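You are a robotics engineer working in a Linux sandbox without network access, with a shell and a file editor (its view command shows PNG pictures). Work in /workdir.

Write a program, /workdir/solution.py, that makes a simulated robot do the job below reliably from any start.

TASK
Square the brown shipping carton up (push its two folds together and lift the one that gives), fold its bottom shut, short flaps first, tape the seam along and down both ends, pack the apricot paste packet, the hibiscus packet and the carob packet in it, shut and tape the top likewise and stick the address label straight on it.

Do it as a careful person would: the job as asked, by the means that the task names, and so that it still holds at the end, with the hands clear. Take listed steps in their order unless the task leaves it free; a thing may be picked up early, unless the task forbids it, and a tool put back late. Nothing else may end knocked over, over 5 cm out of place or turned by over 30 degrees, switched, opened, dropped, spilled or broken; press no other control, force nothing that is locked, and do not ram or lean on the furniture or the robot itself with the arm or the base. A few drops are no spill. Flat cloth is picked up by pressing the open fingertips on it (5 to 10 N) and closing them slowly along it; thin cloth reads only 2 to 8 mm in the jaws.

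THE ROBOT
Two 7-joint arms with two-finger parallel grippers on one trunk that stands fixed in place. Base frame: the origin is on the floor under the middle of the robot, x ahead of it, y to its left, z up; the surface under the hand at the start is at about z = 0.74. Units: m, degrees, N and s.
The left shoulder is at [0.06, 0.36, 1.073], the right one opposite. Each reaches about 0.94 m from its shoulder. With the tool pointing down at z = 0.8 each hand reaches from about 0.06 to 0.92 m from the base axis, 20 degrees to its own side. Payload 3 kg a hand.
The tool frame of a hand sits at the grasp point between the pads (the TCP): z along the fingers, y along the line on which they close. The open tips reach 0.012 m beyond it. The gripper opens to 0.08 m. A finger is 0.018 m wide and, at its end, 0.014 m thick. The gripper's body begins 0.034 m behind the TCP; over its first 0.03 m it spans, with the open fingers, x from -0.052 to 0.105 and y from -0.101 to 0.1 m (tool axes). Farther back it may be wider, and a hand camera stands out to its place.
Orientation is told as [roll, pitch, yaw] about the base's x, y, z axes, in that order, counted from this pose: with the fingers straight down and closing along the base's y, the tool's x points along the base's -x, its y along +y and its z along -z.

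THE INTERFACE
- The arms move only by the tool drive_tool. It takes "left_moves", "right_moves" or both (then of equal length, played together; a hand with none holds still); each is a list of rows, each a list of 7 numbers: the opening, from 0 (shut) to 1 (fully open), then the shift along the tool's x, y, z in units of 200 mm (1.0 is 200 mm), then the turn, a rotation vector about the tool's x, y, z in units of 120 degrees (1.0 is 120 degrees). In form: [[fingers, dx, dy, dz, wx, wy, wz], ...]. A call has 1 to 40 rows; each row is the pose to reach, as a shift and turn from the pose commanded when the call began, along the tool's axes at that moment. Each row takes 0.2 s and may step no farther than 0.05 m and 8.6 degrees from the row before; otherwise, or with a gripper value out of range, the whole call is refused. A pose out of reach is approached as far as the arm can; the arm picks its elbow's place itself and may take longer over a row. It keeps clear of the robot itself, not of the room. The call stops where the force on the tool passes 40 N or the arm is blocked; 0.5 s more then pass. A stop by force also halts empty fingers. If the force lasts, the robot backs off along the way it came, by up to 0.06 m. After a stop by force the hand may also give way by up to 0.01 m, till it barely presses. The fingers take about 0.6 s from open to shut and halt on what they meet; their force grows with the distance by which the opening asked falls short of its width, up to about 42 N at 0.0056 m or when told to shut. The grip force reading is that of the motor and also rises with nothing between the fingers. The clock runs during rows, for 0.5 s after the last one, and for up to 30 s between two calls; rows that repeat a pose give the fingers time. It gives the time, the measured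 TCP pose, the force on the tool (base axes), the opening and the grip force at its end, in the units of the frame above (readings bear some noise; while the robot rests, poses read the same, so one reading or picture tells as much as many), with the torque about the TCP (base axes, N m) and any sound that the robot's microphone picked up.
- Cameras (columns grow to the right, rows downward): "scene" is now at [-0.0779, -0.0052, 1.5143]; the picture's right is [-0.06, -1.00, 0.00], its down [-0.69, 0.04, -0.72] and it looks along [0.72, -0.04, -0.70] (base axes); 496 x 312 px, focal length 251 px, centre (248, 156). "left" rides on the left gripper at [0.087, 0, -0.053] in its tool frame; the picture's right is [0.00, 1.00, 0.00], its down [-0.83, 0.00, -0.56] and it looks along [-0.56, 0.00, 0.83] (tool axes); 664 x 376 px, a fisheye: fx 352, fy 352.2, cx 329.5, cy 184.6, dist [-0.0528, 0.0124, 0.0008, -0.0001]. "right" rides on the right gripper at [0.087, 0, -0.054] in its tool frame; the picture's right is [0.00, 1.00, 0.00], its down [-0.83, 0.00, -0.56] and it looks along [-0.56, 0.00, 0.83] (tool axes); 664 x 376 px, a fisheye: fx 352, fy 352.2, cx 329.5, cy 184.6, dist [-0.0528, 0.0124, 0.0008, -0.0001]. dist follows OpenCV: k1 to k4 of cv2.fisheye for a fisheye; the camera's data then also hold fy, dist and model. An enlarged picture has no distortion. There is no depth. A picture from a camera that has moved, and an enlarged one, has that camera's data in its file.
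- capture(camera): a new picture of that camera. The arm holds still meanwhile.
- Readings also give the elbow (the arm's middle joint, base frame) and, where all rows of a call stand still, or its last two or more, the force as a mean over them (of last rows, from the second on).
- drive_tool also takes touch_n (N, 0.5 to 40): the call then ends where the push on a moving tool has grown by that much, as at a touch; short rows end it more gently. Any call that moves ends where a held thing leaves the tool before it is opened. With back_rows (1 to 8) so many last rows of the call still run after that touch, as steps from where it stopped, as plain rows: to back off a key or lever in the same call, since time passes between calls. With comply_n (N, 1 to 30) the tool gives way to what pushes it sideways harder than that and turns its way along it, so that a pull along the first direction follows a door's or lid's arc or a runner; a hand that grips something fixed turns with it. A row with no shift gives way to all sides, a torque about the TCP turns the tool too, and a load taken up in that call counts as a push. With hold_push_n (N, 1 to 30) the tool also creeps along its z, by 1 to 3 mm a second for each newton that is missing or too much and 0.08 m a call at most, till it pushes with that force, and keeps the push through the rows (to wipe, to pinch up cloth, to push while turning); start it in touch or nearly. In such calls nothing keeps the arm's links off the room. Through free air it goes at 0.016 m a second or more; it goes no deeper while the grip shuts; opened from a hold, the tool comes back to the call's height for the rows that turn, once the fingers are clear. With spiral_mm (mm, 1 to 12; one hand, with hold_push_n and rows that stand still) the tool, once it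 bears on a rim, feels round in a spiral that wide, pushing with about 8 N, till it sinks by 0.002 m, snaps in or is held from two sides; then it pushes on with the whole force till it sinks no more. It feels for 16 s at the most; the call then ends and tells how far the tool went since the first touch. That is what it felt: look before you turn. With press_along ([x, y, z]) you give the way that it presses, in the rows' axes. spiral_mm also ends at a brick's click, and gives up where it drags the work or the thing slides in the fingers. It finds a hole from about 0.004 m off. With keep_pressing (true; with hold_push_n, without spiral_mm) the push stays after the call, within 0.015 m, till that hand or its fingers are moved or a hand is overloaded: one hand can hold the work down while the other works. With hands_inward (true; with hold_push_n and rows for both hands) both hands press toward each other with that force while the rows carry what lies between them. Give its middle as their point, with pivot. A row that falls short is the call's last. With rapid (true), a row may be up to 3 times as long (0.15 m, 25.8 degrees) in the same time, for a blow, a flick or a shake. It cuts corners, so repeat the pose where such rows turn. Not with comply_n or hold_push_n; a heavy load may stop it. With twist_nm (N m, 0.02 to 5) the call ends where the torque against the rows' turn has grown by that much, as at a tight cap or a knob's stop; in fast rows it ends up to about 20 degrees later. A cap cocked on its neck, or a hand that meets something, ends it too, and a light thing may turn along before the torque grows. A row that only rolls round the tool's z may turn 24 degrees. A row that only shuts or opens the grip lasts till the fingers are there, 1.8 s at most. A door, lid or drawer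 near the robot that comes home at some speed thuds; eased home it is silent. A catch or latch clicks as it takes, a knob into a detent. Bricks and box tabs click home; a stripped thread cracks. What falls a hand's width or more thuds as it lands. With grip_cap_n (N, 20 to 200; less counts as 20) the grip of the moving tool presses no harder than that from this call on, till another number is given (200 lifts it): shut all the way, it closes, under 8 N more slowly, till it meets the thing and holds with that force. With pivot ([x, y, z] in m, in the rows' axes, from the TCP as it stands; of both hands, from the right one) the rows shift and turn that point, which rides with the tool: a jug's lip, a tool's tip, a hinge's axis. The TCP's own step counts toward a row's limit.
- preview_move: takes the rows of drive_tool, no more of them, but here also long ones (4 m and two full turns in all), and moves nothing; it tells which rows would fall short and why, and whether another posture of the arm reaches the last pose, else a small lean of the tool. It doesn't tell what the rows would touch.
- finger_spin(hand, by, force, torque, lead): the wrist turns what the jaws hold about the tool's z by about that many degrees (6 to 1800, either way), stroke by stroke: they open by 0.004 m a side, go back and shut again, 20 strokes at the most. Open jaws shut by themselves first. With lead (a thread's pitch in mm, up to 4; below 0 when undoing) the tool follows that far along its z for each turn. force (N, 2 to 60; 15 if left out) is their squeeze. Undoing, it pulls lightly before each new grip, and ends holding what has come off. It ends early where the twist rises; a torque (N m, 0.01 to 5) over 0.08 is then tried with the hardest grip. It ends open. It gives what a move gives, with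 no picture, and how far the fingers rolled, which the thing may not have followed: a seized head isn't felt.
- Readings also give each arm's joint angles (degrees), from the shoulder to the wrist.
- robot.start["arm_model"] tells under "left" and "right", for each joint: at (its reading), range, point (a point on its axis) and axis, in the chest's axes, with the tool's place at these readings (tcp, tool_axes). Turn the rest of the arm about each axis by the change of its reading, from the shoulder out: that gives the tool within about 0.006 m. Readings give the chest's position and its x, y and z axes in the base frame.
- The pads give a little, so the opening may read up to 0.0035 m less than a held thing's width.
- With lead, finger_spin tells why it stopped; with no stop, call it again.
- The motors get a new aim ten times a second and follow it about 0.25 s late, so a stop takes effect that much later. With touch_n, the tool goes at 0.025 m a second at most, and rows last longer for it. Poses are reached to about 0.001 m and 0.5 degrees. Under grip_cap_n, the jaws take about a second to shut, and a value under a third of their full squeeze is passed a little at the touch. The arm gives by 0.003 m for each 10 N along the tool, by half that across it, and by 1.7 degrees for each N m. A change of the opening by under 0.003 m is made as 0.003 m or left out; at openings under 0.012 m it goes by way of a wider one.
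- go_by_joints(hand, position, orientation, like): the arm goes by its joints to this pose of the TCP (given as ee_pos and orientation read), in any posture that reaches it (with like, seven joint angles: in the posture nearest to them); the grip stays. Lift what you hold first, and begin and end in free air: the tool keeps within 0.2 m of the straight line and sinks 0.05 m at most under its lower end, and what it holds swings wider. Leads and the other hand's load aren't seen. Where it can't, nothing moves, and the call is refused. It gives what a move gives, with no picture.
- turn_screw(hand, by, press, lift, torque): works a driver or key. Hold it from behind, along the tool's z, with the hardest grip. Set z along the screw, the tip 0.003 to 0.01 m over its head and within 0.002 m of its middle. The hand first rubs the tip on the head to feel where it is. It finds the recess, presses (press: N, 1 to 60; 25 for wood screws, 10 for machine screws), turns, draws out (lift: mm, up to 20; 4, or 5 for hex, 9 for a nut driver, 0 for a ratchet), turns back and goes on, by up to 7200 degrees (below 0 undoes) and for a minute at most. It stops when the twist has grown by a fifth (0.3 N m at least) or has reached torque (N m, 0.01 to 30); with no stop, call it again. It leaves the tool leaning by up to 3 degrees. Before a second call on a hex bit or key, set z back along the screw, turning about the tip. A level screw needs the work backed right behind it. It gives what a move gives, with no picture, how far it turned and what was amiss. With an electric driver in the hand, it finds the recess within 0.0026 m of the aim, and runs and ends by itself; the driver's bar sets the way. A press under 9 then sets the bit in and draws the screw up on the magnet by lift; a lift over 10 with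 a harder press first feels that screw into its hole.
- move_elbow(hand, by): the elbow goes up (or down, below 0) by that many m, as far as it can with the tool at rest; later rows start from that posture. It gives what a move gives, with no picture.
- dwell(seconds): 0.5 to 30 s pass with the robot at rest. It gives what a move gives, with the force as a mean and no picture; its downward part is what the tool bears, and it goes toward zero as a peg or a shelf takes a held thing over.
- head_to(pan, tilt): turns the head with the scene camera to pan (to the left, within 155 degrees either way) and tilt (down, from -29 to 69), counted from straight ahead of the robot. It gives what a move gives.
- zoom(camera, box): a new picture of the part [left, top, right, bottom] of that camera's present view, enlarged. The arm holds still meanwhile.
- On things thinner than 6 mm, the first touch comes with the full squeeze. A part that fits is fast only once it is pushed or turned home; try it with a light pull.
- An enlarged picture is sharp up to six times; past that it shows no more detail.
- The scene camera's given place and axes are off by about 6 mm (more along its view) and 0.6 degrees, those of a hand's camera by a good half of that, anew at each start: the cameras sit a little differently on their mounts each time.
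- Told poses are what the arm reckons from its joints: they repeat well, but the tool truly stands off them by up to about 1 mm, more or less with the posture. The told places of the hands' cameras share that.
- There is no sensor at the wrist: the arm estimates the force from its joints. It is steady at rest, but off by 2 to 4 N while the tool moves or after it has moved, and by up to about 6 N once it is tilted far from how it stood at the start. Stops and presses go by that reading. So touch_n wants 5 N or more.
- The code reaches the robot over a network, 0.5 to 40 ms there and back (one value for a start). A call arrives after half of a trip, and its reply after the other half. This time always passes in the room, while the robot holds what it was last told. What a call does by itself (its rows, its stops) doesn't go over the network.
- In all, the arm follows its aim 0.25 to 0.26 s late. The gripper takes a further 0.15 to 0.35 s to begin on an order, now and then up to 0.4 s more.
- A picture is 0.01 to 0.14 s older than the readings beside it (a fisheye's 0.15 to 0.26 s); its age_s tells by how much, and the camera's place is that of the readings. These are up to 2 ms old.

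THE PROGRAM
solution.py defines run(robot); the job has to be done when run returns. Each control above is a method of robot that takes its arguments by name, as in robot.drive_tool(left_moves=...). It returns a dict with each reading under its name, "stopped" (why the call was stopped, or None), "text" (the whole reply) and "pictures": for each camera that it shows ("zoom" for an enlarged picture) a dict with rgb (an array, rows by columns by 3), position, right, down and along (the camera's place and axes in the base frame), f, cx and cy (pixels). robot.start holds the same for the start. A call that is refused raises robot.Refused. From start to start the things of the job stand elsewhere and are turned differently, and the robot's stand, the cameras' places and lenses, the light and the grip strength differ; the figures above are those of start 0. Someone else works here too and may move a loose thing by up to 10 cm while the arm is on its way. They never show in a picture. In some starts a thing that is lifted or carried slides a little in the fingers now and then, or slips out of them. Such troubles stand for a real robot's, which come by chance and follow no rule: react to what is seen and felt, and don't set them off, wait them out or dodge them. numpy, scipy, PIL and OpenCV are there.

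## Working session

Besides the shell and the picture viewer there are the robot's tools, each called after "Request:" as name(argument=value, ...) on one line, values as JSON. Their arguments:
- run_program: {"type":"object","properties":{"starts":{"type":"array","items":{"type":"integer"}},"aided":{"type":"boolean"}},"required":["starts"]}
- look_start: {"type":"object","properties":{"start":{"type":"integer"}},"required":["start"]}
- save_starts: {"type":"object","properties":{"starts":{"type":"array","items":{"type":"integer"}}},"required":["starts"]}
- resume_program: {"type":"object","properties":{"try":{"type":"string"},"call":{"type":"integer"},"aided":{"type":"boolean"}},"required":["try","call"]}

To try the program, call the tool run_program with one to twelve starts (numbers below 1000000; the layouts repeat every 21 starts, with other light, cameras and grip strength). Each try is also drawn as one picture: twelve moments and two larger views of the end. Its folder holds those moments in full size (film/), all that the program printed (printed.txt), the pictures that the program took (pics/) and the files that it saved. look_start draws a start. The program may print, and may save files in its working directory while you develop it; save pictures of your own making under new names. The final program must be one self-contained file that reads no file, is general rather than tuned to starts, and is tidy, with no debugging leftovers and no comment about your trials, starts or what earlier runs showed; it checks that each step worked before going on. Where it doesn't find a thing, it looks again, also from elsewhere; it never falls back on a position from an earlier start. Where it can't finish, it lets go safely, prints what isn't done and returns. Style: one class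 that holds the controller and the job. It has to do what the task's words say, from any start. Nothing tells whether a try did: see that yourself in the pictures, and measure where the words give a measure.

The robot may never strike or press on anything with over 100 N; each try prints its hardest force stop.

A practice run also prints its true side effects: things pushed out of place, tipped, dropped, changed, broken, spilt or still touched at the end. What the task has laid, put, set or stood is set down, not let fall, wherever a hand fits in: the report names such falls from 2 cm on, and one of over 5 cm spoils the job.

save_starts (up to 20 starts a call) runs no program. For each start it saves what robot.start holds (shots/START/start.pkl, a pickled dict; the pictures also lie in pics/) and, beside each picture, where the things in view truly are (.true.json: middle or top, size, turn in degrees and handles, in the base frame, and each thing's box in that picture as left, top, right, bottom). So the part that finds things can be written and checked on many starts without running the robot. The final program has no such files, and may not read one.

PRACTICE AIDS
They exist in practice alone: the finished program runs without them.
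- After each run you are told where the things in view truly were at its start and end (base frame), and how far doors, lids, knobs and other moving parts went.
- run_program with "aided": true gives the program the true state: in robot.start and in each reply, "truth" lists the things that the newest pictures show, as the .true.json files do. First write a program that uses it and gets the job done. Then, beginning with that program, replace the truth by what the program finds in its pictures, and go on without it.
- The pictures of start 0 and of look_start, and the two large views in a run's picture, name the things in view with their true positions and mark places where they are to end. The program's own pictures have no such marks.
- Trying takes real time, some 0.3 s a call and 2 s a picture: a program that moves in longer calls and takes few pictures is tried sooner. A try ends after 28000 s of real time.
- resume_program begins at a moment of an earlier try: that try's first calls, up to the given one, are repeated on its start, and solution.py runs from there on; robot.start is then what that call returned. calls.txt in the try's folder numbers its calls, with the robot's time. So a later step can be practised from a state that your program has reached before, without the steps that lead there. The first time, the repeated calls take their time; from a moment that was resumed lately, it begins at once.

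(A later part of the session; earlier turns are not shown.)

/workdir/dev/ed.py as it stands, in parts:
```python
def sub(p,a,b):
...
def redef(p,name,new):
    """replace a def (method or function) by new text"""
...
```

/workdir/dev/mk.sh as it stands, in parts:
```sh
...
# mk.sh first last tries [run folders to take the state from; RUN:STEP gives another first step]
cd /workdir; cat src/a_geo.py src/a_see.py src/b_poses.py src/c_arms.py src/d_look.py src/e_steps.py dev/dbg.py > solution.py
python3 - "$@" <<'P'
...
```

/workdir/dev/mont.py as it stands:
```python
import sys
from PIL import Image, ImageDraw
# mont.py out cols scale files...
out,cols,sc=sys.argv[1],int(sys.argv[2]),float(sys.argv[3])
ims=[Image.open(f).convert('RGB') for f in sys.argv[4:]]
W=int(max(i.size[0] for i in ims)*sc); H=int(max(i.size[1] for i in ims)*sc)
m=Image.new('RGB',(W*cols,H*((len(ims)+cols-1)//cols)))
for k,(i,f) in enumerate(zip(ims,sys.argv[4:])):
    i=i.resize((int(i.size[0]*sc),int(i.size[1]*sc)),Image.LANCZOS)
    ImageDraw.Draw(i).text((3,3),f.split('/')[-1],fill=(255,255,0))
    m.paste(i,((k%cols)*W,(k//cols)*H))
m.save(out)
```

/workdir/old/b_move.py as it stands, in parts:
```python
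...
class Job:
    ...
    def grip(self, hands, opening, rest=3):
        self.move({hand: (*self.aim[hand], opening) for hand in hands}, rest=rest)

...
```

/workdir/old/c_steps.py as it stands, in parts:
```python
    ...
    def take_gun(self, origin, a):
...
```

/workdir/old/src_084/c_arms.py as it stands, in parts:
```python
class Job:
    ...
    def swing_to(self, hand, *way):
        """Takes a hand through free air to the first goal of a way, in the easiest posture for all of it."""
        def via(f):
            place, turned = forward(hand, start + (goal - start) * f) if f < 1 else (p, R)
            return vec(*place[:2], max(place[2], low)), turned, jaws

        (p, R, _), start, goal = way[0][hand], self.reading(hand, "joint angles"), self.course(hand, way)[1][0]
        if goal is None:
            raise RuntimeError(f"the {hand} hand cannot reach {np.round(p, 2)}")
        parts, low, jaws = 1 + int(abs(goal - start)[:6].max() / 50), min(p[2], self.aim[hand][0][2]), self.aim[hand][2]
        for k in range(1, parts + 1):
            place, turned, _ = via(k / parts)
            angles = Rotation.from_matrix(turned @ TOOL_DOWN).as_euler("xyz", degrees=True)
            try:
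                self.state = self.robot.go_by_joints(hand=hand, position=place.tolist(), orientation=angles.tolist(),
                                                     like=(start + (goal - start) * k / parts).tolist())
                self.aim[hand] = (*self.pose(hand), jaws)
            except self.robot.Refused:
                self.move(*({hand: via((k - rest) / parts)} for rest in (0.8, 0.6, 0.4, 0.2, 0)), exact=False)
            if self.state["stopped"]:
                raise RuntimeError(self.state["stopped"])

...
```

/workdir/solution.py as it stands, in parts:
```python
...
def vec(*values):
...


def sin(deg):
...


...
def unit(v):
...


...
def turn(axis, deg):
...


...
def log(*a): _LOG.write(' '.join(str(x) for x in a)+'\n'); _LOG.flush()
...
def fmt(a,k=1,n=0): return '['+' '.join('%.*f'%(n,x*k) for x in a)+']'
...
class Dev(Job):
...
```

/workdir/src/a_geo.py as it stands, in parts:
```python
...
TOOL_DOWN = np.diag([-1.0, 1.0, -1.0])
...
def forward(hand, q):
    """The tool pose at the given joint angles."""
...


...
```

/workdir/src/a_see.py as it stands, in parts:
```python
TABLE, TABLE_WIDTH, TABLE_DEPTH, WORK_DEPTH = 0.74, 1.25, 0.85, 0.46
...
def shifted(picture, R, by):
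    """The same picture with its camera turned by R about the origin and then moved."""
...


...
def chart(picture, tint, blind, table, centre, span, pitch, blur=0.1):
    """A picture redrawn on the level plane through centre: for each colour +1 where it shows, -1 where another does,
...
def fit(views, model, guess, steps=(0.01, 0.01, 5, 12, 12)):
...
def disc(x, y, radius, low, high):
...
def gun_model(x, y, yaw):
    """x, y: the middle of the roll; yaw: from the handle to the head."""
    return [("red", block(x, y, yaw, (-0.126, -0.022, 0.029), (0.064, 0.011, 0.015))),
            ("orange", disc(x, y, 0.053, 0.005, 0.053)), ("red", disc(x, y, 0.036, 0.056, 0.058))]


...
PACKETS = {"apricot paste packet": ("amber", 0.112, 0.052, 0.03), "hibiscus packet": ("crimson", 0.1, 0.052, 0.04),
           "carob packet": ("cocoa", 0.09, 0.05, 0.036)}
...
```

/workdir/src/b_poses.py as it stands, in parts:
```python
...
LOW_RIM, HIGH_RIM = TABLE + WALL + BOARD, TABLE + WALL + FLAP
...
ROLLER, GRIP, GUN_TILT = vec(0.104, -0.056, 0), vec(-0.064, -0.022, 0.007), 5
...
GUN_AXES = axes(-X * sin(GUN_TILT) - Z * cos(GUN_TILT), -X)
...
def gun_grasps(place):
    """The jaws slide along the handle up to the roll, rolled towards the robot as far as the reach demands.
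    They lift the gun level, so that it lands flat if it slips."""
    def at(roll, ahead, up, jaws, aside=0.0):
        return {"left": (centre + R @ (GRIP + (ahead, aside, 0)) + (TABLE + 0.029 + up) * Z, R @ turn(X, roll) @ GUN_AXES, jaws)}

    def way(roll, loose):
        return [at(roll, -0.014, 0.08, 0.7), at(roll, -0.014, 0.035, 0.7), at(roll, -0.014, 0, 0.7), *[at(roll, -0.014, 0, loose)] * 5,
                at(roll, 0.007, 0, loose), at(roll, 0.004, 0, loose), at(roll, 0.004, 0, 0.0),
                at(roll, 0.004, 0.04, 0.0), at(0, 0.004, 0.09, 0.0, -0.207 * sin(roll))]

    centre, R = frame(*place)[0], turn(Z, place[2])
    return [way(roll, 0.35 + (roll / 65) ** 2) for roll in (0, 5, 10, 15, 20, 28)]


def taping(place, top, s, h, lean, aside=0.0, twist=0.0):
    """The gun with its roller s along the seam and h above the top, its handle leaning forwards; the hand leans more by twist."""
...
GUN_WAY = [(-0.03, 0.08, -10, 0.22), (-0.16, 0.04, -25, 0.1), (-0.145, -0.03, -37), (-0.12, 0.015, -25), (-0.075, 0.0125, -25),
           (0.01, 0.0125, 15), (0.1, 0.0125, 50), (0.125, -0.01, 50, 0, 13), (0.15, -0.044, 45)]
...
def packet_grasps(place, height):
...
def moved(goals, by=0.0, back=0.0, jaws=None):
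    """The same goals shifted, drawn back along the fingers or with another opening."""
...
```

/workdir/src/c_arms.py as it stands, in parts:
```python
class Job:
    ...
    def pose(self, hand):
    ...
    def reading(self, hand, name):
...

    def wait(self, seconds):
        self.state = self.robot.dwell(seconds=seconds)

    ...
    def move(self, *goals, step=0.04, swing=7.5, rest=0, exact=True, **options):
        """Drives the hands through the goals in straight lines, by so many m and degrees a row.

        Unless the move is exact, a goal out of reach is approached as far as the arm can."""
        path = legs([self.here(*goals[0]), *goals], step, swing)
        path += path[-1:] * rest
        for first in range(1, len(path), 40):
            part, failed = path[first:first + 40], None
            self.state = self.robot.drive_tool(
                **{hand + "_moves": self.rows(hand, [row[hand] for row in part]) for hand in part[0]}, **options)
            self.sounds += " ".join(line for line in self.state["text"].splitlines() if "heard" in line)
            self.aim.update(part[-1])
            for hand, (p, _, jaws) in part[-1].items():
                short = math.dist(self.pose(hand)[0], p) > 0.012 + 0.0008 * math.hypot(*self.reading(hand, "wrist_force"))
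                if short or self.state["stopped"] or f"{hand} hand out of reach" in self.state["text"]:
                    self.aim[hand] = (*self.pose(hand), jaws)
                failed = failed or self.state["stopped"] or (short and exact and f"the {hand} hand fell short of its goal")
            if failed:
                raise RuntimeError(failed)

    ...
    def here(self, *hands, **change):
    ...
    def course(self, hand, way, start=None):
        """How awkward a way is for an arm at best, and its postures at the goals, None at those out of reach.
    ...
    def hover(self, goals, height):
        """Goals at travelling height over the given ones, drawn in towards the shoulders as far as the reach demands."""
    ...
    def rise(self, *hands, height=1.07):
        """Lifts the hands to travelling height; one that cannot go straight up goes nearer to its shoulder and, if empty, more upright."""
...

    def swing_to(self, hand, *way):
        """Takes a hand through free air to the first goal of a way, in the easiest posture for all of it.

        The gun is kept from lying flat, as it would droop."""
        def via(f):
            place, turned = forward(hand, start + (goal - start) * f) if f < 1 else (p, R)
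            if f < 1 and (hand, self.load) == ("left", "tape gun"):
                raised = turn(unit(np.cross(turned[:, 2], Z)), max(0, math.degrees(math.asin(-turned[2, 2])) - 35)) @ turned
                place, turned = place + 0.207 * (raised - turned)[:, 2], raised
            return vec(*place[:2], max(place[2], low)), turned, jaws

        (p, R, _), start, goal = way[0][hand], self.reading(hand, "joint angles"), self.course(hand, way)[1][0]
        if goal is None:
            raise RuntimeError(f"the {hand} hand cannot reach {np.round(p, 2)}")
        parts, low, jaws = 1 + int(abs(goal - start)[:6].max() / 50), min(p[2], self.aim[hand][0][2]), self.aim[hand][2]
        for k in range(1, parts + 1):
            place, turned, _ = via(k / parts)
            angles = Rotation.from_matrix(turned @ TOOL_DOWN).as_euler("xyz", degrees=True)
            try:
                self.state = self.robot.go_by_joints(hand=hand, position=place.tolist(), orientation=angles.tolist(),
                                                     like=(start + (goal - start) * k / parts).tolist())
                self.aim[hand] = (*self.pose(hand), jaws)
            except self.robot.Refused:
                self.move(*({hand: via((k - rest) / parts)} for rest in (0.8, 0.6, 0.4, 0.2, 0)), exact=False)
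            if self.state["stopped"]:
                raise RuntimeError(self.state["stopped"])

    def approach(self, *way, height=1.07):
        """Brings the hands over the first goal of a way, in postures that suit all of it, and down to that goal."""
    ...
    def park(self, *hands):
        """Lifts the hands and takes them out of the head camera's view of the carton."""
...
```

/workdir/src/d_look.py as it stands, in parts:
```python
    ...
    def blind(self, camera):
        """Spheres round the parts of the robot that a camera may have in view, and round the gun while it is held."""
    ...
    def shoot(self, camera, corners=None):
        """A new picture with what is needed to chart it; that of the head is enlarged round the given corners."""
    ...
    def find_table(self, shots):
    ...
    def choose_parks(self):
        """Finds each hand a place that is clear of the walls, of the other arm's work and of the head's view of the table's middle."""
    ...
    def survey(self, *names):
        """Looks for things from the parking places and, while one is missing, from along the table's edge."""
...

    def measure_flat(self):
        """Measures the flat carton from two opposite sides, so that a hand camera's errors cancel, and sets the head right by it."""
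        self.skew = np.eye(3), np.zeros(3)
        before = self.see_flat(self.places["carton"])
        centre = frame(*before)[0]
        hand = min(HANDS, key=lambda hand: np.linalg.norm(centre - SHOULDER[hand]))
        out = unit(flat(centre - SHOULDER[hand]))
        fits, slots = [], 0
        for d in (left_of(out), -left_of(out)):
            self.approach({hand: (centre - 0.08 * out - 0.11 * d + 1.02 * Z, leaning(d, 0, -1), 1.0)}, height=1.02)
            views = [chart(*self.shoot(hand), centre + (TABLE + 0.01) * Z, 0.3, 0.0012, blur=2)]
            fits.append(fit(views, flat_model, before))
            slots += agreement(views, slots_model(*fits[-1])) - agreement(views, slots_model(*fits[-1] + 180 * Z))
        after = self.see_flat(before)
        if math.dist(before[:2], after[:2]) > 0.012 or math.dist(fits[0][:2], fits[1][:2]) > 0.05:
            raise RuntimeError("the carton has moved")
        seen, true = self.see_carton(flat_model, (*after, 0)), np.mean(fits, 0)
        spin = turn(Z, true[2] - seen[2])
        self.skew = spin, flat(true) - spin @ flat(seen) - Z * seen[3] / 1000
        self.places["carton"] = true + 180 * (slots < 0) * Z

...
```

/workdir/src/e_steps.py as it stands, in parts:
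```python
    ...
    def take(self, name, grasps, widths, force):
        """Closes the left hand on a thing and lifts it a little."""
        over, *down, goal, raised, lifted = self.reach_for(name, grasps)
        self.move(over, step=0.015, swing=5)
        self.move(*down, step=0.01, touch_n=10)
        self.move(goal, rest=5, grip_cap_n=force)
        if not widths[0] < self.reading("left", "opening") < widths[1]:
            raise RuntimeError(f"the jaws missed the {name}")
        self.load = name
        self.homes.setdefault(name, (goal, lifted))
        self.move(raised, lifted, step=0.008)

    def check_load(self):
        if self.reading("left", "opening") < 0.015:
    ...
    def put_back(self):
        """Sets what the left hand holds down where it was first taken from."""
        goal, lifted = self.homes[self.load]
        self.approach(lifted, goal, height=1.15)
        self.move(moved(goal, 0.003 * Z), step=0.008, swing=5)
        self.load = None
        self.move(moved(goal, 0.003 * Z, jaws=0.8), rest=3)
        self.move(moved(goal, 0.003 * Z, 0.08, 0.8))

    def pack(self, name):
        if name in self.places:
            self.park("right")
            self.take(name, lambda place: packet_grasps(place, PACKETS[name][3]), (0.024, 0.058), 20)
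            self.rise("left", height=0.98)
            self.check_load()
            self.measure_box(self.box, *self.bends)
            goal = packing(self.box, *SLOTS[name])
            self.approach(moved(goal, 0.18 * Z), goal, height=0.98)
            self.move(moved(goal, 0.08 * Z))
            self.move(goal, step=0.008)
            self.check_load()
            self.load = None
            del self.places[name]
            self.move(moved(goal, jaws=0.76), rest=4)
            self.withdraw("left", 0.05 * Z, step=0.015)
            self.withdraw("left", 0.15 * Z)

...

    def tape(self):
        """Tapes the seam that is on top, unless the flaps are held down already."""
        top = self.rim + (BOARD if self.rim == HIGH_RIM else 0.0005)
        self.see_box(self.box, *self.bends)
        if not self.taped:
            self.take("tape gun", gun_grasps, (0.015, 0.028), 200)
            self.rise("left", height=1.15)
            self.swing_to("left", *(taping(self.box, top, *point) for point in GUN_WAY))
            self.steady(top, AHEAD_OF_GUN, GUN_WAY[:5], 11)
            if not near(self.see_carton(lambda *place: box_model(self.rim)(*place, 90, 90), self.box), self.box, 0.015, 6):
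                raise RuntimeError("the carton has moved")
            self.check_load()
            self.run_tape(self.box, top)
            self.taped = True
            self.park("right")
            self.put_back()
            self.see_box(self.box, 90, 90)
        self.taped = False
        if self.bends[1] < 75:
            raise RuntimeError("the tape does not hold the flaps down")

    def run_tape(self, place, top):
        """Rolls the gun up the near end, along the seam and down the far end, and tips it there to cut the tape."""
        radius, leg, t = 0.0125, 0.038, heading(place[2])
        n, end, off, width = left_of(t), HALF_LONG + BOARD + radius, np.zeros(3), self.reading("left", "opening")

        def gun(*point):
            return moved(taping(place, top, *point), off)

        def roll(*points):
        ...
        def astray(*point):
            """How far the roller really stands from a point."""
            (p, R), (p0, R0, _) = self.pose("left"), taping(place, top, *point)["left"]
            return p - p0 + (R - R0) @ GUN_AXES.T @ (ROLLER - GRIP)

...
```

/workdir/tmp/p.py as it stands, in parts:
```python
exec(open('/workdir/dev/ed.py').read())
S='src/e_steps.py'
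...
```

```bash
cd /workdir; cp -r src old/src_087; cat dev/ed.py; cat > tmp/e1.py <<'E'
exec(open('/workdir/dev/ed.py').read())
sub('src/a_see.py','("orange", disc(x, y, 0.053, 0.005, 0.053))','("orange", disc(x, y, 0.053, 0.025, 0.053))')
sub('src/b_poses.py','''                at(roll, 0.007, 0, loose), at(roll, 0.004, 0, loose), at(roll, 0.004, 0, 0.0),
                at(roll, 0.004, 0.04, 0.0), at(0, 0.004, 0.09, 0.0, -0.207 * sin(roll))]''',
'''                at(roll, 0.016, 0, loose), at(roll, 0.014, 0, loose), at(roll, 0.014, 0, 0.0),
                at(roll, 0.014, 0.04, 0.0), at(12, 0.014, 0.09, 0.0, -0.207 * max(0, sin(roll) - sin(12)))]''')
sub('src/b_poses.py','They lift the gun level, so that it lands flat if it slips.','They lift the gun nearly level.')
sub('src/b_poses.py','(0, 5, 10, 15, 20, 28)]\n','''(0, 5, 10, 15, 20, 28, 35)]


def on_edge(R):
    """The hand's axes, turned so far towards the level that the gun does not droop in the jaws."""
    return turn(unit(np.cross(R[:, 2], Z)), max(0, math.degrees(math.asin(-R[2, 2])) - 35)) @ R


def handle_model(droop, sunk, aside):
    """The handle of the gun in its own frame, turned and shifted in the jaws."""
    return [("red", (gun_model(0, 0, 0)[0][1] - GRIP - (TABLE + 0.029) * Z) @ turn(Y, droop).T + GRIP + (0, aside, -sunk))]
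''')
sub('src/c_arms.py','''                raised = turn(unit(np.cross(turned[:, 2], Z)), max(0, math.degrees(math.asin(-turned[2, 2])) - 35)) @ turned
                place, turned = place + 0.207 * (raised - turned)[:, 2], raised
''','''                turned = on_edge(turned)
''')
sub('src/c_arms.py','''in the easiest posture for all of it.

        The gun is kept from lying flat, as it would droop."""''','''in the easiest posture for all of it."""''')
sub('src/d_look.py','''    def measure_flat(self):''','''    def see_handle(self):
        """How the gun lies in the jaws: by how many degrees it droops and how far it has sunk."""
        picture, tint, *_ = self.shoot("left")
        p, R = self.pose("left")
        back = GUN_AXES @ R.T
        view = chart(shifted(picture, back, GRIP - back @ p), tint, (), None, vec(-0.11, -0.022, 0.015), 0.04, 0.0002)
        return fit([view], handle_model, (0, 0, 0), (3, 0.002, 0.002))[:2]

    def measure_flat(self):''')
sub('src/e_steps.py','"""Closes the left hand on a thing and lifts it a little."""','"""Closes the left hand on a thing and gives the goals that lift it."""')
sub('src/e_steps.py','''        self.move(raised, lifted, step=0.008)

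    def check_load''','''        return raised, lifted

    def check_load''')
sub('src/e_steps.py','''self.take(name, lambda place: packet_grasps(place, PACKETS[name][3]), (0.024, 0.058), 20)''','''self.move(*self.take(name, lambda place: packet_grasps(place, PACKETS[name][3]), (0.024, 0.058), 20), step=0.008)''')
sub('src/e_steps.py','''            self.take("tape gun", gun_grasps, (0.015, 0.028), 200)
            self.rise("left", height=1.15)
''','''            seated = self.take_gun()
''')
sub('src/e_steps.py','''    def tape(self):''','''    def take_gun(self):
        """Lifts the gun gently, as it droops in a weak grip, and turns it on edge. Gives how it lay in the jaws at first."""
        lift = self.take("tape gun", gun_grasps, (0.015, 0.028), 200)
        seated = self.see_handle()
        self.move(*lift, step=0.008)
        self.move(self.hover(self.here("left"), 1.13), step=0.015, exact=False)
        self.check_load()
        p, R, jaws = self.aim["left"]
        self.move({"left": (p, on_edge(R), jaws)}, swing=5, exact=False)
        return seated

    def tape(self):''')
E
python3 tmp/e1.py; cat > tmp/x3.py <<'E'

def trial(s,*a):
    s.find_table([(picture, s.tint[camera], s.blind(camera), None) for camera, picture in s.robot.start["pictures"].items()]); s.choose_parks(); s.survey('carton','tape gun',*PACKETS)
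    def tell(what):
        v=s.see_handle(); t=s.robot.T['red tape gun']; p,R=s.pose('left')
        log('   EXP',what,'seen %.1f %.1f'%(v[0],1000*v[1]),'centre in gun frame',fmt(GUN_AXES@R.T@(vec(*t['centre'])-p)+GRIP,1000,1),'tilt',t['tilt'])
    for k in range(2):
        lift=s.take("tape gun", gun_grasps, (0.015, 0.028), 200); tell('seated')
        s.move(*lift, step=0.008); tell('lifted')
        s.move(s.hover(s.here("left"), 1.13), step=0.015, exact=False); tell('high')
        p, R, jaws = s.aim["left"]
        s.move({"left": (p, on_edge(R), jaws)}, swing=5, exact=False); tell('edge')
        s.swing_to('left',*(taping(vec(0.69,0,26),HIGH_RIM,*q) for q in GUN_WAY)); tell('over')
        s.approach(*s.homes['tape gun'][::-1],height=1.15); tell('back')
        for cap in (20,20,20)[:3*k]:
            s.move(s.here('left',by=0.1*Z-0.03*X),s.here('left'),s.here('left',by=0.1*Z-0.03*X),step=0.049,grip_cap_n=cap,exact=False); tell('shaken'); s.move(s.homes['tape gun'][1],step=0.01)
        s.put_back(); s.park()
Dev.drive=trial
E
dev/mk.sh 0 99 3; cat tmp/x3.py >> solution.py
```

```text
def sub(p,a,b):
    p='/workdir/'+p; s=open(p).read(); assert s.count(a)==1,(p,a,s.count(a)); open(p,'w').write(s.replace(a,b))
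def redef(p,name,new):
    """replace a def (method or function) by new text"""
    import re
    p='/workdir/'+p; s=open(p).read(); m=re.search(r'^( *)def %s\(.*?(?=^\n+(?:\1)?\S|\Z)'%name,s,re.S|re.M)
    L=s.split('\n'); i=s[:m.start()].count('\n'); ind=len(m.group(1)); j=i+1
    while j<len(L) and (not L[j].strip() or len(L[j])-len(L[j].lstrip())>ind): j+=1
    while not L[j-1].strip(): j-=1
    open(p,'w').write('\n'.join(L[:i]+(new.strip('\n').split('\n') if new else [])+L[j+(not new):]))
```

Request:
run_program(starts=[12,19], aided=true)

```text
start 12: the program crashed; ended at 115 s after 72 calls; force stops 0; side effects: none; picture: runs/088_start12/film.png
truly, at the start (base frame, m): brown shipping carton middle [0.715, -0.007, 0.742], turned -110.0 degrees; apricot paste packet middle [0.677, 0.433, 0.759], turned 6.0 degrees; brown shipping carton inside top [0.673, 0.008, 0.813], turned -110.0 degrees; hibiscus packet middle [0.686, 0.349, 0.764], turned 6.0 degrees; carob packet middle [0.695, 0.264, 0.762], turned 6.0 degrees; address label middle [0.648, -0.343, 0.815], turned -91.0 degrees; brown shipping carton back wall middle [0.667, -0.139, 0.751], turned to 178.0 degrees (shut 90.0, open 0.0); brown shipping carton back bottom flap middle [0.586, -0.109, 0.751], turned to 0.0 degrees (shut 90.0, open 0.0); brown shipping carton right bottom flap middle [0.578, -0.143, 0.744], turned to -0.0 degrees (shut 90.0, open 0.0); brown shipping carton back top flap middle [0.748, -0.168, 0.751], turned to 0.0 degrees (shut 90.0, open 0.0); packet tray middle [0.686, 0.349, 0.746], turned -84.0 degrees; label feeder middle [0.674, -0.344, 0.777], turned -91.0 degrees; brown shipping carton front bottom flap middle [0.634, 0.022, 0.742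], turned to 0.0 degrees (shut 90.0, open 0.0); brown shipping carton left wall middle [0.727, 0.026, 0.748], turned to 2.0 degrees (shut 90.0, open 0.0); brown shipping carton front top flap middle [0.796, -0.037, 0.742], turned to 0.0 degrees (shut 90.0, open 0.0); brown shipping carton left bottom flap middle [0.65, 0.054, 0.748], turned to 0.0 degrees (shut 90.0, open 0.0)
truly, at the end (base frame, m): apricot paste packet middle [0.677, 0.433, 0.759], turned 6.0 degrees; brown shipping carton inside top [0.673, 0.008, 0.813], turned -110.0 degrees; hibiscus packet middle [0.686, 0.349, 0.764], turned 6.0 degrees; carob packet middle [0.695, 0.264, 0.762], turned 6.0 degrees; address label middle [0.648, -0.343, 0.815], turned -91.0 degrees; red tape gun middle [0.903, 0.384, 0.769], turned -73.0 degrees; packet tray middle [0.686, 0.349, 0.746], turned -84.0 degrees; large halva tin middle [1.275, 0.46, 0.785], turned -90.0 degrees; label feeder middle [0.674, -0.344, 0.777], turned -91.0 degrees; brown shipping carton left wall middle [0.727, 0.026, 0.748], turned to 2.0 degrees (shut 90.0, open 0.0); brown shipping carton left top flap middle [0.805, -0.003, 0.748], turned to 0.0 degrees (shut 90.0, open 0.0); brown shipping carton left bottom flap middle [0.65, 0.054, 0.748], turned to 0.0 degrees (shut 90.0, open 0.0)
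truly, parts that move: brown shipping carton back wall turns from 90 (shut) to 0 (open) degrees: 178 at the start, 178 to 178 on the way, 178 at the end; brown shipping carton back bottom flap turns from 90 (shut) to 0 (open) degrees: 0 at the start, 0 to 0 on the way, 0 at the end; brown shipping carton right bottom flap turns from 90 (shut) to 0 (open) degrees: -0 at the start, -0 to -0 on the way, -0 at the end; brown shipping carton back top flap turns from 90 (shut) to 0 (open) degrees: 0 at the start, 0 to 0 on the way, 0 at the end; brown shipping carton front bottom flap turns from 90 (shut) to 0 (open) degrees: 0 at the start, 0 to 0 on the way, 0 at the end; brown shipping carton left wall turns from 90 (shut) to 0 (open) degrees: 2 at the start, 2 to 2 on the way, 2 at the end; brown shipping carton front top flap turns from 90 (shut) to 0 (open) degrees: 0 at the start, 0 to 0 on the way, 0 at the end; brown shipping carton left bottom flap turns from 90 (shut) to 0 (open) degrees: 0 at the start, 0 to 0 on the way, 0 at the end
Traceback (most recent call last):
  File "solution.py", line 1639, in run
    j.drive(first,99,3)
    ~~~~~~~^^^^^^^^^^^^
  File "solution.py", line 1648, in trial
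    s.move(*lift, step=0.008); tell('lifted')
    ~~~~~~^^^^^^^^^^^^^^^^^^^
  File "solution.py", line 679, in move
    raise RuntimeError(failed)
RuntimeError: stopped in row 7 (left hand): the held thing left the tool; the commanded pose is now the measured one

start 19: the program ran to its end; ended at 184 s after 108 calls; force stops 0; side effects: none; picture: runs/088_start19/film.png
truly, at the start (base frame, m): brown shipping carton middle [0.745, -0.065, 0.742], turned -90.0 degrees; apricot paste packet middle [0.705, 0.365, 0.759], turned 0.0 degrees; brown shipping carton inside top [0.7, -0.065, 0.813], turned -90.0 degrees; hibiscus packet middle [0.705, 0.28, 0.764], turned 0.0 degrees; carob packet middle [0.705, 0.195, 0.762], turned 0.0 degrees; address label middle [0.689, -0.41, 0.815], turned -90.0 degrees; brown shipping carton back bottom flap middle [0.659, -0.205, 0.751], turned to 0.0 degrees (shut 90.0, open 0.0); brown shipping carton back wall middle [0.745, -0.205, 0.751], turned to 178.0 degrees (shut 90.0, open 0.0); label feeder middle [0.715, -0.41, 0.777], turned -90.0 degrees; packet tray middle [0.705, 0.28, 0.746], turned -90.0 degrees; brown shipping carton front bottom flap middle [0.659, -0.065, 0.742], turned to 0.0 degrees (shut 90.0, open 0.0); brown shipping carton left bottom flap middle [0.663, -0.03, 0.748], turned to 0.0 degrees (shut 90.0, open 0.0); brown shipping carton back top flap middle [0.831, -0.205, 0.751], turned to 0.0 degrees (shut 90.0, open 0.0); brown shipping carton left wall middle [0.745, -0.03, 0.748], turned to 2.0 degrees (shut 90.0, open 0.0); brown shipping carton front top flap middle [0.831, -0.065, 0.742], turned to 0.0 degrees (shut 90.0, open 0.0); brown shipping carton left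 top flap middle [0.827, -0.03, 0.748], turned to 0.0 degrees (shut 90.0, open 0.0)
truly, at the end (base frame, m): brown shipping carton middle [0.745, -0.065, 0.742], turned -90.0 degrees; apricot paste packet middle [0.705, 0.365, 0.759], turned 0.0 degrees; brown shipping carton inside top [0.7, -0.065, 0.813], turned -90.0 degrees; hibiscus packet middle [0.705, 0.28, 0.764], turned 0.0 degrees; carob packet middle [0.705, 0.195, 0.762], turned 0.0 degrees; address label middle [0.689, -0.41, 0.815], turned -90.0 degrees; packet tray middle [0.705, 0.28, 0.746], turned -90.0 degrees
truly, parts that move: brown shipping carton back bottom flap turns from 90 (shut) to 0 (open) degrees: 0 at the start, 0 to 0 on the way, 0 at the end; brown shipping carton back wall turns from 90 (shut) to 0 (open) degrees: 178 at the start, 178 to 178 on the way, 178 at the end; brown shipping carton front bottom flap turns from 90 (shut) to 0 (open) degrees: 0 at the start, 0 to 0 on the way, 0 at the end; brown shipping carton left bottom flap turns from 90 (shut) to 0 (open) degrees: 0 at the start, 0 to 0 on the way, 0 at the end; brown shipping carton back top flap turns from 90 (shut) to 0 (open) degrees: 0 at the start, 0 to 0 on the way, 0 at the end; brown shipping carton left wall turns from 90 (shut) to 0 (open) degrees: 2 at the start, 2 to 2 on the way, 2 at the end; brown shipping carton front top flap turns from 90 (shut) to 0 (open) degrees: 0 at the start, 0 to 0 on the way, 0 at the end; brown shipping carton left top flap turns from 90 (shut) to 0 (open) degrees: 0 at the start, 0 to 0 on the way, 0 at the end
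```

```bash
cd /workdir; grep -h -E "EXP|SPOT tape|NOTE" runs/088_start12/log.txt | cut -c1-200; tail -12 runs/088_start12/log.txt | cut -c1-260; echo; grep -h -E "EXP|SPOT tape|NOTE" runs/088_start19/log.txt| cut -c1-200; ls runs/088_start19/pics | tr '\n' ' '
```

```text
   SPOT tape gun 0.47 [900 359 282] err None
   SPOT tape gun 0.20 [894 347 277] err None
   SPOT tape gun 0.45 [879 349 281] err None
   SPOT tape gun 0.59 [907 368 283] err [-0 7 3]
   SPOT tape gun 0.57 [907 369 283] err [0 7 3]
   EXP seated seen -3.3 5.6 centre in gun frame [-34.9 -4.9 -2.6] tilt 4
   EXP lifted seen -4.9 5.7 centre in gun frame [-34.7 -4.7 -2.1] tilt 12
   EXP high seen -4.6 5.7 centre in gun frame [-34.8 -4.2 -1.4] tilt 12
   EXP edge seen -2.2 5.7 centre in gun frame [-34.7 -3.7 -2.1] tilt 53
   EXP over seen 0.5 5.8 centre in gun frame [-37.5 -4.6 -4.9] tilt 94
   EXP back seen 14.2 14.9 centre in gun frame [-37.9 -4.5 -6.7] tilt 16
   SPOT tape gun 0.57 [913 362 285] err [-1 6 2]
   EXP seated seen -4.9 5.6 centre in gun frame [-34.4 -4.6 -1.1] tilt 7
   NOTE 72 ['stopped in row 7 (left hand): the held thing left the tool; the commanded pose is now the measured one']
#64 t103 _run_module_as_main._run_code.trial.take.reach_for.approach dr | L[868 441 858] F[-1 -2 0] T[0.17 -0.08 0.04] o56.4 q[-8 60 5 58 -13 53 -75] ||  C[715 -7 742] y-110 t0
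#65 t104 _run_module_as_main._run_code.trial.take.reach_for.shoot.shoot.wait dw ||  C[715 -7 742] y-110 t0
#66 t-1 _run_module_as_main._run_code.trial.take.reach_for.shoot.shoot ca || 
   SPOT tape gun 0.57 [913 362 285] err [-1 6 2]
#67 t105 _run_module_as_main._run_code.trial.take dr | L[870 432 810] F[-1 -1 1] T[-0.06 -0.16 0.22] o56.4 q[-6 67 4 54 -13 52 -72] || lw=2
#68 t110 _run_module_as_main._run_code.trial.take dr | L[878 405 776] F[-1 -0 0] T[-0.01 -0.29 0.03] o30.5 q[-4 74 4 46 -14 53 -70] || lw=2
#69 t112 _run_module_as_main._run_code.trial.take dr | L[878 405 779] F[-2 -0 4] T[-0.12 -0.10 -0.08] o22.4 q[-4 74 4 45 -13 54 -70] || lw=2 HELD red t[-30 17 5]g22 tilt7/10
#70 t113 _run_module_as_main._run_code.trial.tell.see_handle.shoot.shoot.wait dw || lw=2 HELD red t[-30 17 5]g22 tilt7/10
#71 t-1 _run_module_as_main._run_code.trial.tell.see_handle.shoot.shoot ca || lw=2
   EXP seated seen -4.9 5.6 centre in gun frame [-34.4 -4.6 -1.1] tilt 7
#72 t115 _run_module_as_main._run_code.trial dr | L[878 405 818] F[-1 -1 -0] T[0.10 -0.17 0.05] o0.0 q[-4 68 4 50 -13 54 -70] || lw=2
   NOTE 72 ['stopped in row 7 (left hand): the held thing left the tool; the commanded pose is now the measured one']

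   SPOT tape gun 0.57 [898 246 272] err None
   SPOT tape gun 0.16 [897 233 270] err None
   SPOT tape gun 0.53 [902 245 270] err None
   SPOT tape gun 0.65 [901 257 272] err [-0 4 2]
   EXP seated seen -0.1 3.1 centre in gun frame [-33.5 -5.3 0.3] tilt 9
   EXP lifted seen 0.6 4.3 centre in gun frame [-33.8 -5.4 -0.6] tilt 12
   EXP high seen -0.6 3.1 centre in gun frame [-33.7 -5.1 -0.2] tilt 12
   EXP edge seen 0.3 2.5 centre in gun frame [-33.5 -4.4 -0.2] tilt 53
   EXP over seen 0.8 2.8 centre in gun frame [-33.9 -4.3 -0.2] tilt 89
   EXP back seen 1.0 3.8 centre in gun frame [-34.0 -4.7 -0.2] tilt 12
   SPOT tape gun 0.68 [901 244 274] err [-0 3 2]
   EXP seated seen 0.5 4.3 centre in gun frame [-34.7 -4.7 -1.0] tilt 9
   EXP lifted seen 0.0 2.8 centre in gun frame [-34.3 -5.0 -1.1] tilt 12
   EXP high seen 0.5 3.3 centre in gun frame [-35.0 -5.0 -1.0] tilt 12
   EXP edge seen 0.7 2.4 centre in gun frame [-34.6 -4.9 -1.5] tilt 53
   EXP over seen 1.3 3.2 centre in gun frame [-35.1 -4.3 -1.1] tilt 90
   EXP back seen 2.0 4.6 centre in gun frame [-35.1 -4.8 -1.7] tilt 12
   EXP shaken seen 42.2 34.2 centre in gun frame [-42.0 -5.2 -14.7] tilt 28
   EXP shaken seen 43.0 34.9 centre in gun frame [-42.4 -5.1 -14.9] tilt 29
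   EXP shaken seen 24.0 -2.4 centre in gun frame [-42.5 -4.3 -16.4] tilt 31
000_left.json 000_left.png 000_right.json 000_right.png 000_scene.json 000_scene.png 002_scene.json 002_scene.png 008_left.json 008_left.png 010_right.json 010_right.png 011_zoom.json 011_zoom.png 019_left.json 019_left.png 025_left.json 025_left.png 029_left.json 029_left.png 033_left.json 033_left.png 036_left.json 036_left.png 044_left.json 044_left.png 053_left.json 053_left.png 073_left.json 073_left.png 080_left.json 080_left.png 084_left.json 084_left.png 087_left.json 087_left.png 091_left.json 091_left.png 098_left.json 098_left.png 107_left.json 107_left.png 110_left.json 110_left.png 115_left.json 115_left.png 119_left.json 119_left.png 
```

```bash
cd /workdir; ls runs/088_start12/pics/*left.png | tr '\n' ' '; python3 dev/mont.py tmp/m.png 3 0.75 $(ls runs/088_start12/pics/*left.png | tail -8 | head -7) runs/088_start19/pics/110_left.png runs/088_start19/pics/025_left.png; grep -E "^#" runs/088_start12/log.txt | sed -n '24,56p' | cut -c1-230 | sed 's/_run_module_as_main._run_code.trial.//' | grep -v -E " (dw|ca) "
```

```text
runs/088_start12/pics/000_left.png runs/088_start12/pics/008_left.png runs/088_start12/pics/019_left.png runs/088_start12/pics/026_left.png runs/088_start12/pics/032_left.png runs/088_start12/pics/036_left.png runs/088_start12/pics/040_left.png runs/088_start12/pics/043_left.png runs/088_start12/pics/052_left.png runs/088_start12/pics/061_left.png runs/088_start12/pics/081_left.png runs/088_start12/pics/088_left.png #24 t37 take dr | L[874 412 776] F[-1 0 1] T[-0.02 -0.16 -0.12] o30.0 q[-4 72 2 49 -11 51 -73] || lw=2
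#25 t39 take dr | L[874 413 778] F[-1 -0 3] T[-0.01 -0.05 -0.14] o23.8 q[-4 72 2 49 -11 51 -73] || lw=2 HELD red t[-30 17 7]g22 tilt4/10
#28 t44 dr | L[874 413 865] F[-1 0 -4] T[0.12 -0.03 0.00] o21.9 q[-4 60 3 59 -12 51 -72] || lw=2 HELD red t[-29 17 6]g22 tilt12/12
#31 t49 dr | L[834 411 1130] F[-1 -0 -4] T[0.27 -0.02 -0.09] o21.9 q[-5 38 4 57 -10 74 -76] ||  C[715 -7 742] y-110 t0 HELD red t[-31 18 6]g22 tilt12/12
#34 t53 dr | L[835 411 1129] F[-1 -1 -2] T[0.16 0.21 -0.06] o21.9 q[11 24 -15 94 -56 27 -33] ||  C[715 -7 742] y-110 t0 HELD red t[-30 18 7]g22 tilt53/53
#37 t56 swing_to go | L[733 396 1129] F[-1 -1 -4] T[0.09 0.20 0.23] o21.9 q[49 9 -56 118 -64 14 31] ||  HELD red t[-30 17 7]g22 tilt57/58
#38 swing_to go_by_joints REFUSED it found no way there; nothing moved
#39 t63 swing_to dr | L[624 304 1130] F[0 1 -5] T[-0.21 0.14 0.15] o21.9 q[37 -4 -43 123 60 63 -20] ||  HELD red t[-28 17 9]g22 tilt55/55
#40 t65 swing_to go | L[542 200 1130] F[-2 2 -3] T[-0.10 -0.10 0.30] o21.9 q[-0 -14 2 136 70 65 23] ||  HELD red t[-28 17 10]g22 tilt60/57
#41 t67 swing_to go | L[507 163 1150] F[-3 3 -4] T[0.28 0.16 0.39] o21.9 q[-5 -21 10 153 117 74 33] ||  HELD red t[-28 18 10]g21 tilt94/90
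#44 t69 approach dr | L[507 163 1150] F[-2 3 -4] T[0.20 0.16 0.39] o21.9 q[-5 -21 10 153 117 75 33] ||  HELD red t[-27 17 10]g22 tilt94/90
#45 t71 approach.swing_to go | L[605 163 1171] F[-2 2 -5] T[-0.35 -0.12 0.45] o21.9 q[-9 -1 11 120 76 76 -4] ||  HELD red t[-28 17 10]g22 tilt71/69
#46 t73 approach.swing_to go | L[726 261 1150] F[-1 1 -5] T[-0.23 0.10 0.28] o21.9 q[-15 21 12 89 52 79 -49] ||  HELD red t[-27 17 12]g22 tilt53/58
#47 t75 approach.swing_to go | L[834 410 1150] F[-1 0 -5] T[0.11 -0.03 -0.07] o21.9 q[-1 39 -1 52 -7 78 -78] ||  HELD red t[-28 17 12]g22 tilt16/12
#48 t77 approach dr | L[875 412 866] F[-0 -1 -3] T[0.09 0.06 0.01] o21.9 q[-2 59 -1 59 -8 51 -74] || lw=2 HELD red t[-27 17 12]g22 tilt16/12
#51 t81 put_back.approach.rise dr | L[834 410 1150] F[-1 -0 -4] T[0.07 -0.19 0.09] o21.9 q[-2 39 1 52 -8 78 -77] ||  C[715 -7 742] y-110 t0 HELD red t[-28 18 12]g22 tilt16/12
#52 t82 put_back.approach dr | L[834 410 1150] F[-2 -1 -4] T[0.11 -0.27 0.01] o21.9 q[-2 40 1 52 -8 78 -77] ||  C[715 -7 742] y-110 t0 HELD red t[-27 18 12]g22 tilt16/12
#53 t82 put_back.approach.swing_to go | L[834 410 1150] F[-2 -1 -4] T[0.11 -0.28 0.01] o21.9 q[-2 40 1 52 -8 78 -77] ||  C[715 -7 742] y-110 t0 HELD red t[-27 18 12]g22 tilt16/12
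#54 t84 put_back.approach dr | L[875 413 867] F[-2 -1 -4] T[0.22 -0.05 -0.04] o21.9 q[-1 59 -2 59 -7 51 -75] || lw=2 C[715 -7 742] y-110 t0 HELD red t[-28 18 13]g22 tilt16/12
#55 t87 put_back dr | L[875 414 781] F[-1 0 2] T[-0.61 -0.01 0.15] o21.9 q[-2 71 -1 50 -6 50 -75] || lw=2 C[715 -7 742] y-110 t0 HELD red t[-30 17 7]g22 tilt10/10
#56 t89 put_back dr | L[875 414 781] F[-0 -1 0] T[-0.01 -0.09 -0.02] o64.5 q[-2 71 -1 50 -6 50 -75] || lw=2 C[715 -7 742] y-110 t0
```

View /workdir/tmp/m.png

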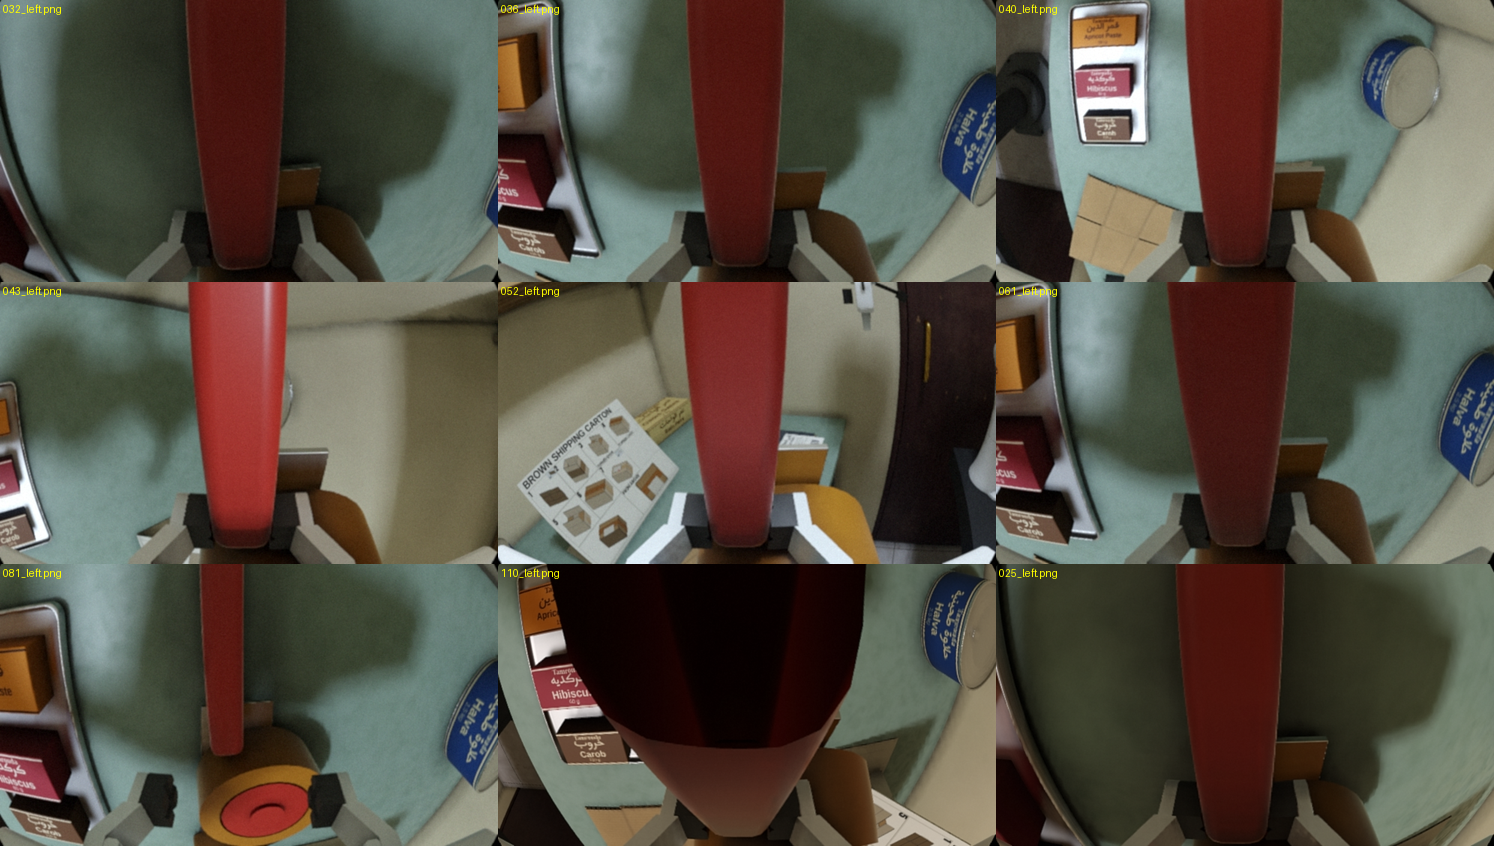

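```bash
cd /workdir; cat > tmp/e2.py <<'E'
exec(open('/workdir/dev/ed.py').read())
sub('src/b_poses.py','at(12, 0.014, 0.09, 0.0, -0.207 * max(0, sin(roll) - sin(12)))]','at(0, 0.014, 0.09, 0.0, -0.207 * sin(roll))]')
sub('src/b_poses.py','They lift the gun nearly level.','They lift the gun level.')
redef('src/b_poses.py','on_edge','')
sub('src/b_poses.py','\n\n\n\ndef handle_model','\n\n\ndef handle_model')
redef('src/b_poses.py','handle_model','''
def handle_model(droop, aside):
    """The gun's handle as the hand holds it, drooping by so many degrees, in the frame of the gun that does not."""
    return [("red", (gun_model(0, 0, 0)[0][1] - GRIP - (TABLE + 0.029) * Z) @ turn(Y, droop).T + GRIP + aside * Y)]
''')
redef('src/d_look.py','see_handle','''
    def see_droop(self):
        """By how many degrees the gun droops in the jaws: its handle then comes nearer to the hand's camera."""
        picture, tint, *_ = self.shoot("left")
        p, R = self.pose("left")
        back = GUN_AXES @ R.T
        view = chart(shifted(picture, back, GRIP - back @ p), tint, (), None, vec(-0.125, -0.022, 0.015), 0.03, 0.0002)
        return fit([view], handle_model, (0, 0), (3, 0.002))[0]
''')
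redef('src/c_arms.py','swing_to','''
    def swing_to(self, hand, *way):
        """Takes a hand through free air to the first goal of a way, in the easiest posture for all of it."""
        def via(f):
            place, turned = forward(hand, start + (goal - start) * f) if f < 1 else (p, R)
            return vec(*place[:2], max(place[2], low)), turned, jaws

        (p, R, _), start, goal = way[0][hand], self.reading(hand, "joint angles"), self.course(hand, way)[1][0]
        if goal is None:
            raise RuntimeError(f"the {hand} hand cannot reach {np.round(p, 2)}")
        low, jaws = min(p[2], self.aim[hand][0][2]), self.aim[hand][2]
        if self.has_gun(hand):
            self.move(*({hand: via(k / 6)} for k in range(1, 7)), exact=False)
            start = self.reading(hand, "joint angles")
        parts = 1 + int(abs(goal - start)[:6].max() / 50)
        for k in range(1, parts + 1):
            place, turned, _ = via(k / parts)
            angles = Rotation.from_matrix(turned @ TOOL_DOWN).as_euler("xyz", degrees=True)
            try:
                self.state = self.robot.go_by_joints(hand=hand, position=place.tolist(), orientation=angles.tolist(),
                                                     like=(start + (goal - start) * k / parts).tolist())
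                self.aim[hand] = (*self.pose(hand), jaws)
            except self.robot.Refused:
                self.move(*({hand: via((k - rest) / parts)} for rest in (0.8, 0.6, 0.4, 0.2, 0)), exact=False)
            if self.state["stopped"]:
                raise RuntimeError(self.state["stopped"])
''')
sub('src/c_arms.py','''        Unless the move is exact, a goal out of reach is approached as far as the arm can."""
''','''        Unless the move is exact, a goal out of reach is approached as far as the arm can.
        The gun is moved slowly, as a jolt makes it droop in a weak grip."""
        if self.has_gun(*goals[0]):
            step, swing = min(step, 0.018), min(swing, 5)
''')
sub('src/c_arms.py','''    def wait(self''','''    def has_gun(self, *hands):
        return self.load == "tape gun" and "left" in hands

    def wait(self''')
redef('src/e_steps.py','take_gun','')
sub('src/e_steps.py','''            seated = self.take_gun()
''','''            lift, seated = self.take("tape gun", gun_grasps, (0.015, 0.028), 200), self.see_droop()
            self.move(*lift, step=0.008)
            self.rise("left", height=1.13)
''')
sub('src/e_steps.py','''            self.run_tape(self.box, top)
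''','''            droop = self.see_droop() - seated
            if abs(droop) > 14:
                raise RuntimeError("the gun has turned in the jaws")
            self.run_tape(self.box, top, droop)
''')
sub('src/e_steps.py','def run_tape(self, place, top):','def run_tape(self, place, top, droop):')
sub('src/e_steps.py','''            return moved(taping(place, top, *point), off)
''','''            p, R, jaws = taping(place, top, *point)["left"]
            return {"left": (p + off, R @ turn(Y, DROOPSIGN * droop), jaws)}
''')
sub('src/e_steps.py','''            (p, R), (p0, R0, _) = self.pose("left"), taping(place, top, *point)["left"]
            return p - p0 + (R - R0)''','''            (p, R), (p0, R0, _) = self.pose("left"), gun(*point)["left"]
            return p - p0 + off + (R - R0)''')
sub('src/e_steps.py','self.approach(lifted, goal, height=1.15)','self.approach(lifted, goal, height=1.13)')
E
python3 tmp/e2.py; sed -n '/def let_go/,/def run_tape/p' src/e_steps.py; cat src/a_geo.py | sed -n 1,60p; cat dev/t56.py
```

```text
    def let_go(self):
        self.withdraw("right", 0.03 * Z, step=0.01)
        self.withdraw("right", 0.05 * Z - 0.16 * heading(self.box[2] + 90))

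    def tape(self):
        """Tapes the seam that is on top, unless the flaps are held down already."""
        top = self.rim + (BOARD if self.rim == HIGH_RIM else 0.0005)
        self.see_box(self.box, *self.bends)
        if not self.taped:
            lift, seated = self.take("tape gun", gun_grasps, (0.015, 0.028), 200), self.see_droop()
            self.move(*lift, step=0.008)
            self.rise("left", height=1.13)
            self.swing_to("left", *(taping(self.box, top, *point) for point in GUN_WAY))
            self.steady(top, AHEAD_OF_GUN, GUN_WAY[:5], 11)
            if not near(self.see_carton(lambda *place: box_model(self.rim)(*place, 90, 90), self.box), self.box, 0.015, 6):
                raise RuntimeError("the carton has moved")
            self.check_load()
            droop = self.see_droop() - seated
            if abs(droop) > 14:
                raise RuntimeError("the gun has turned in the jaws")
            self.run_tape(self.box, top, droop)
            self.taped = True
            self.park("right")
            self.put_back()
            self.see_box(self.box, 90, 90)
        self.taped = False
        if self.bends[1] < 75:
            raise RuntimeError("the tape does not hold the flaps down")

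    def run_tape(self, place, top, droop):
import contextlib
import functools
import itertools
import math

import cv2
import numpy as np
from scipy.optimize import minimize
from scipy.spatial.transform import Rotation

X, Y, Z = np.eye(3)
TOOL_DOWN = np.diag([-1.0, 1.0, -1.0])
HANDS = ("left", "right")
SHOULDER = {"left": np.array([0.06, 0.36, 1.073]), "right": np.array([0.06, -0.36, 1.073])}
MIRROR = {"left": np.array([1.0, 1, 1]), "right": np.array([1.0, -1, 1])}
JOINT_LOW = np.array([-164.0, -99, -164, 30, -164, -33, -209])
JOINT_HIGH = np.array([164.0, 99, 164, 174, 164, 179, 119])


def vec(*values):
    return np.array(values, float)


def sin(deg):
    return math.sin(math.radians(deg))


def cos(deg):
    return math.cos(math.radians(deg))


def unit(v):
    return v / math.hypot(*v)


def heading(deg):
    return vec(cos(deg), sin(deg), 0)


def yaw_of(v):
    return math.degrees(math.atan2(v[1], v[0]))


def wrap(deg, period=360):
    return (deg + period / 2) % period - period / 2


def left_of(v):
    return vec(-v[1], v[0], 0)


def flat(v):
    return vec(v[0], v[1], 0)


def turn(axis, deg):
    return cv2.Rodrigues(axis * (math.radians(deg) / math.hypot(*axis)))[0]


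def axes(z, x):
exec(open('/workdir/dev/t52.py').read().split('\nif __name__')[0])
def restore(run,k):
    j=setup(int(run.split('start')[1])%21); j.__dict__.update(pickle.load(open('/workdir/runs/%s/state%02d.pkl'%(run,k),'rb'))); return j
np.set_printoptions(precision=3,suppress=True,linewidth=200)
```

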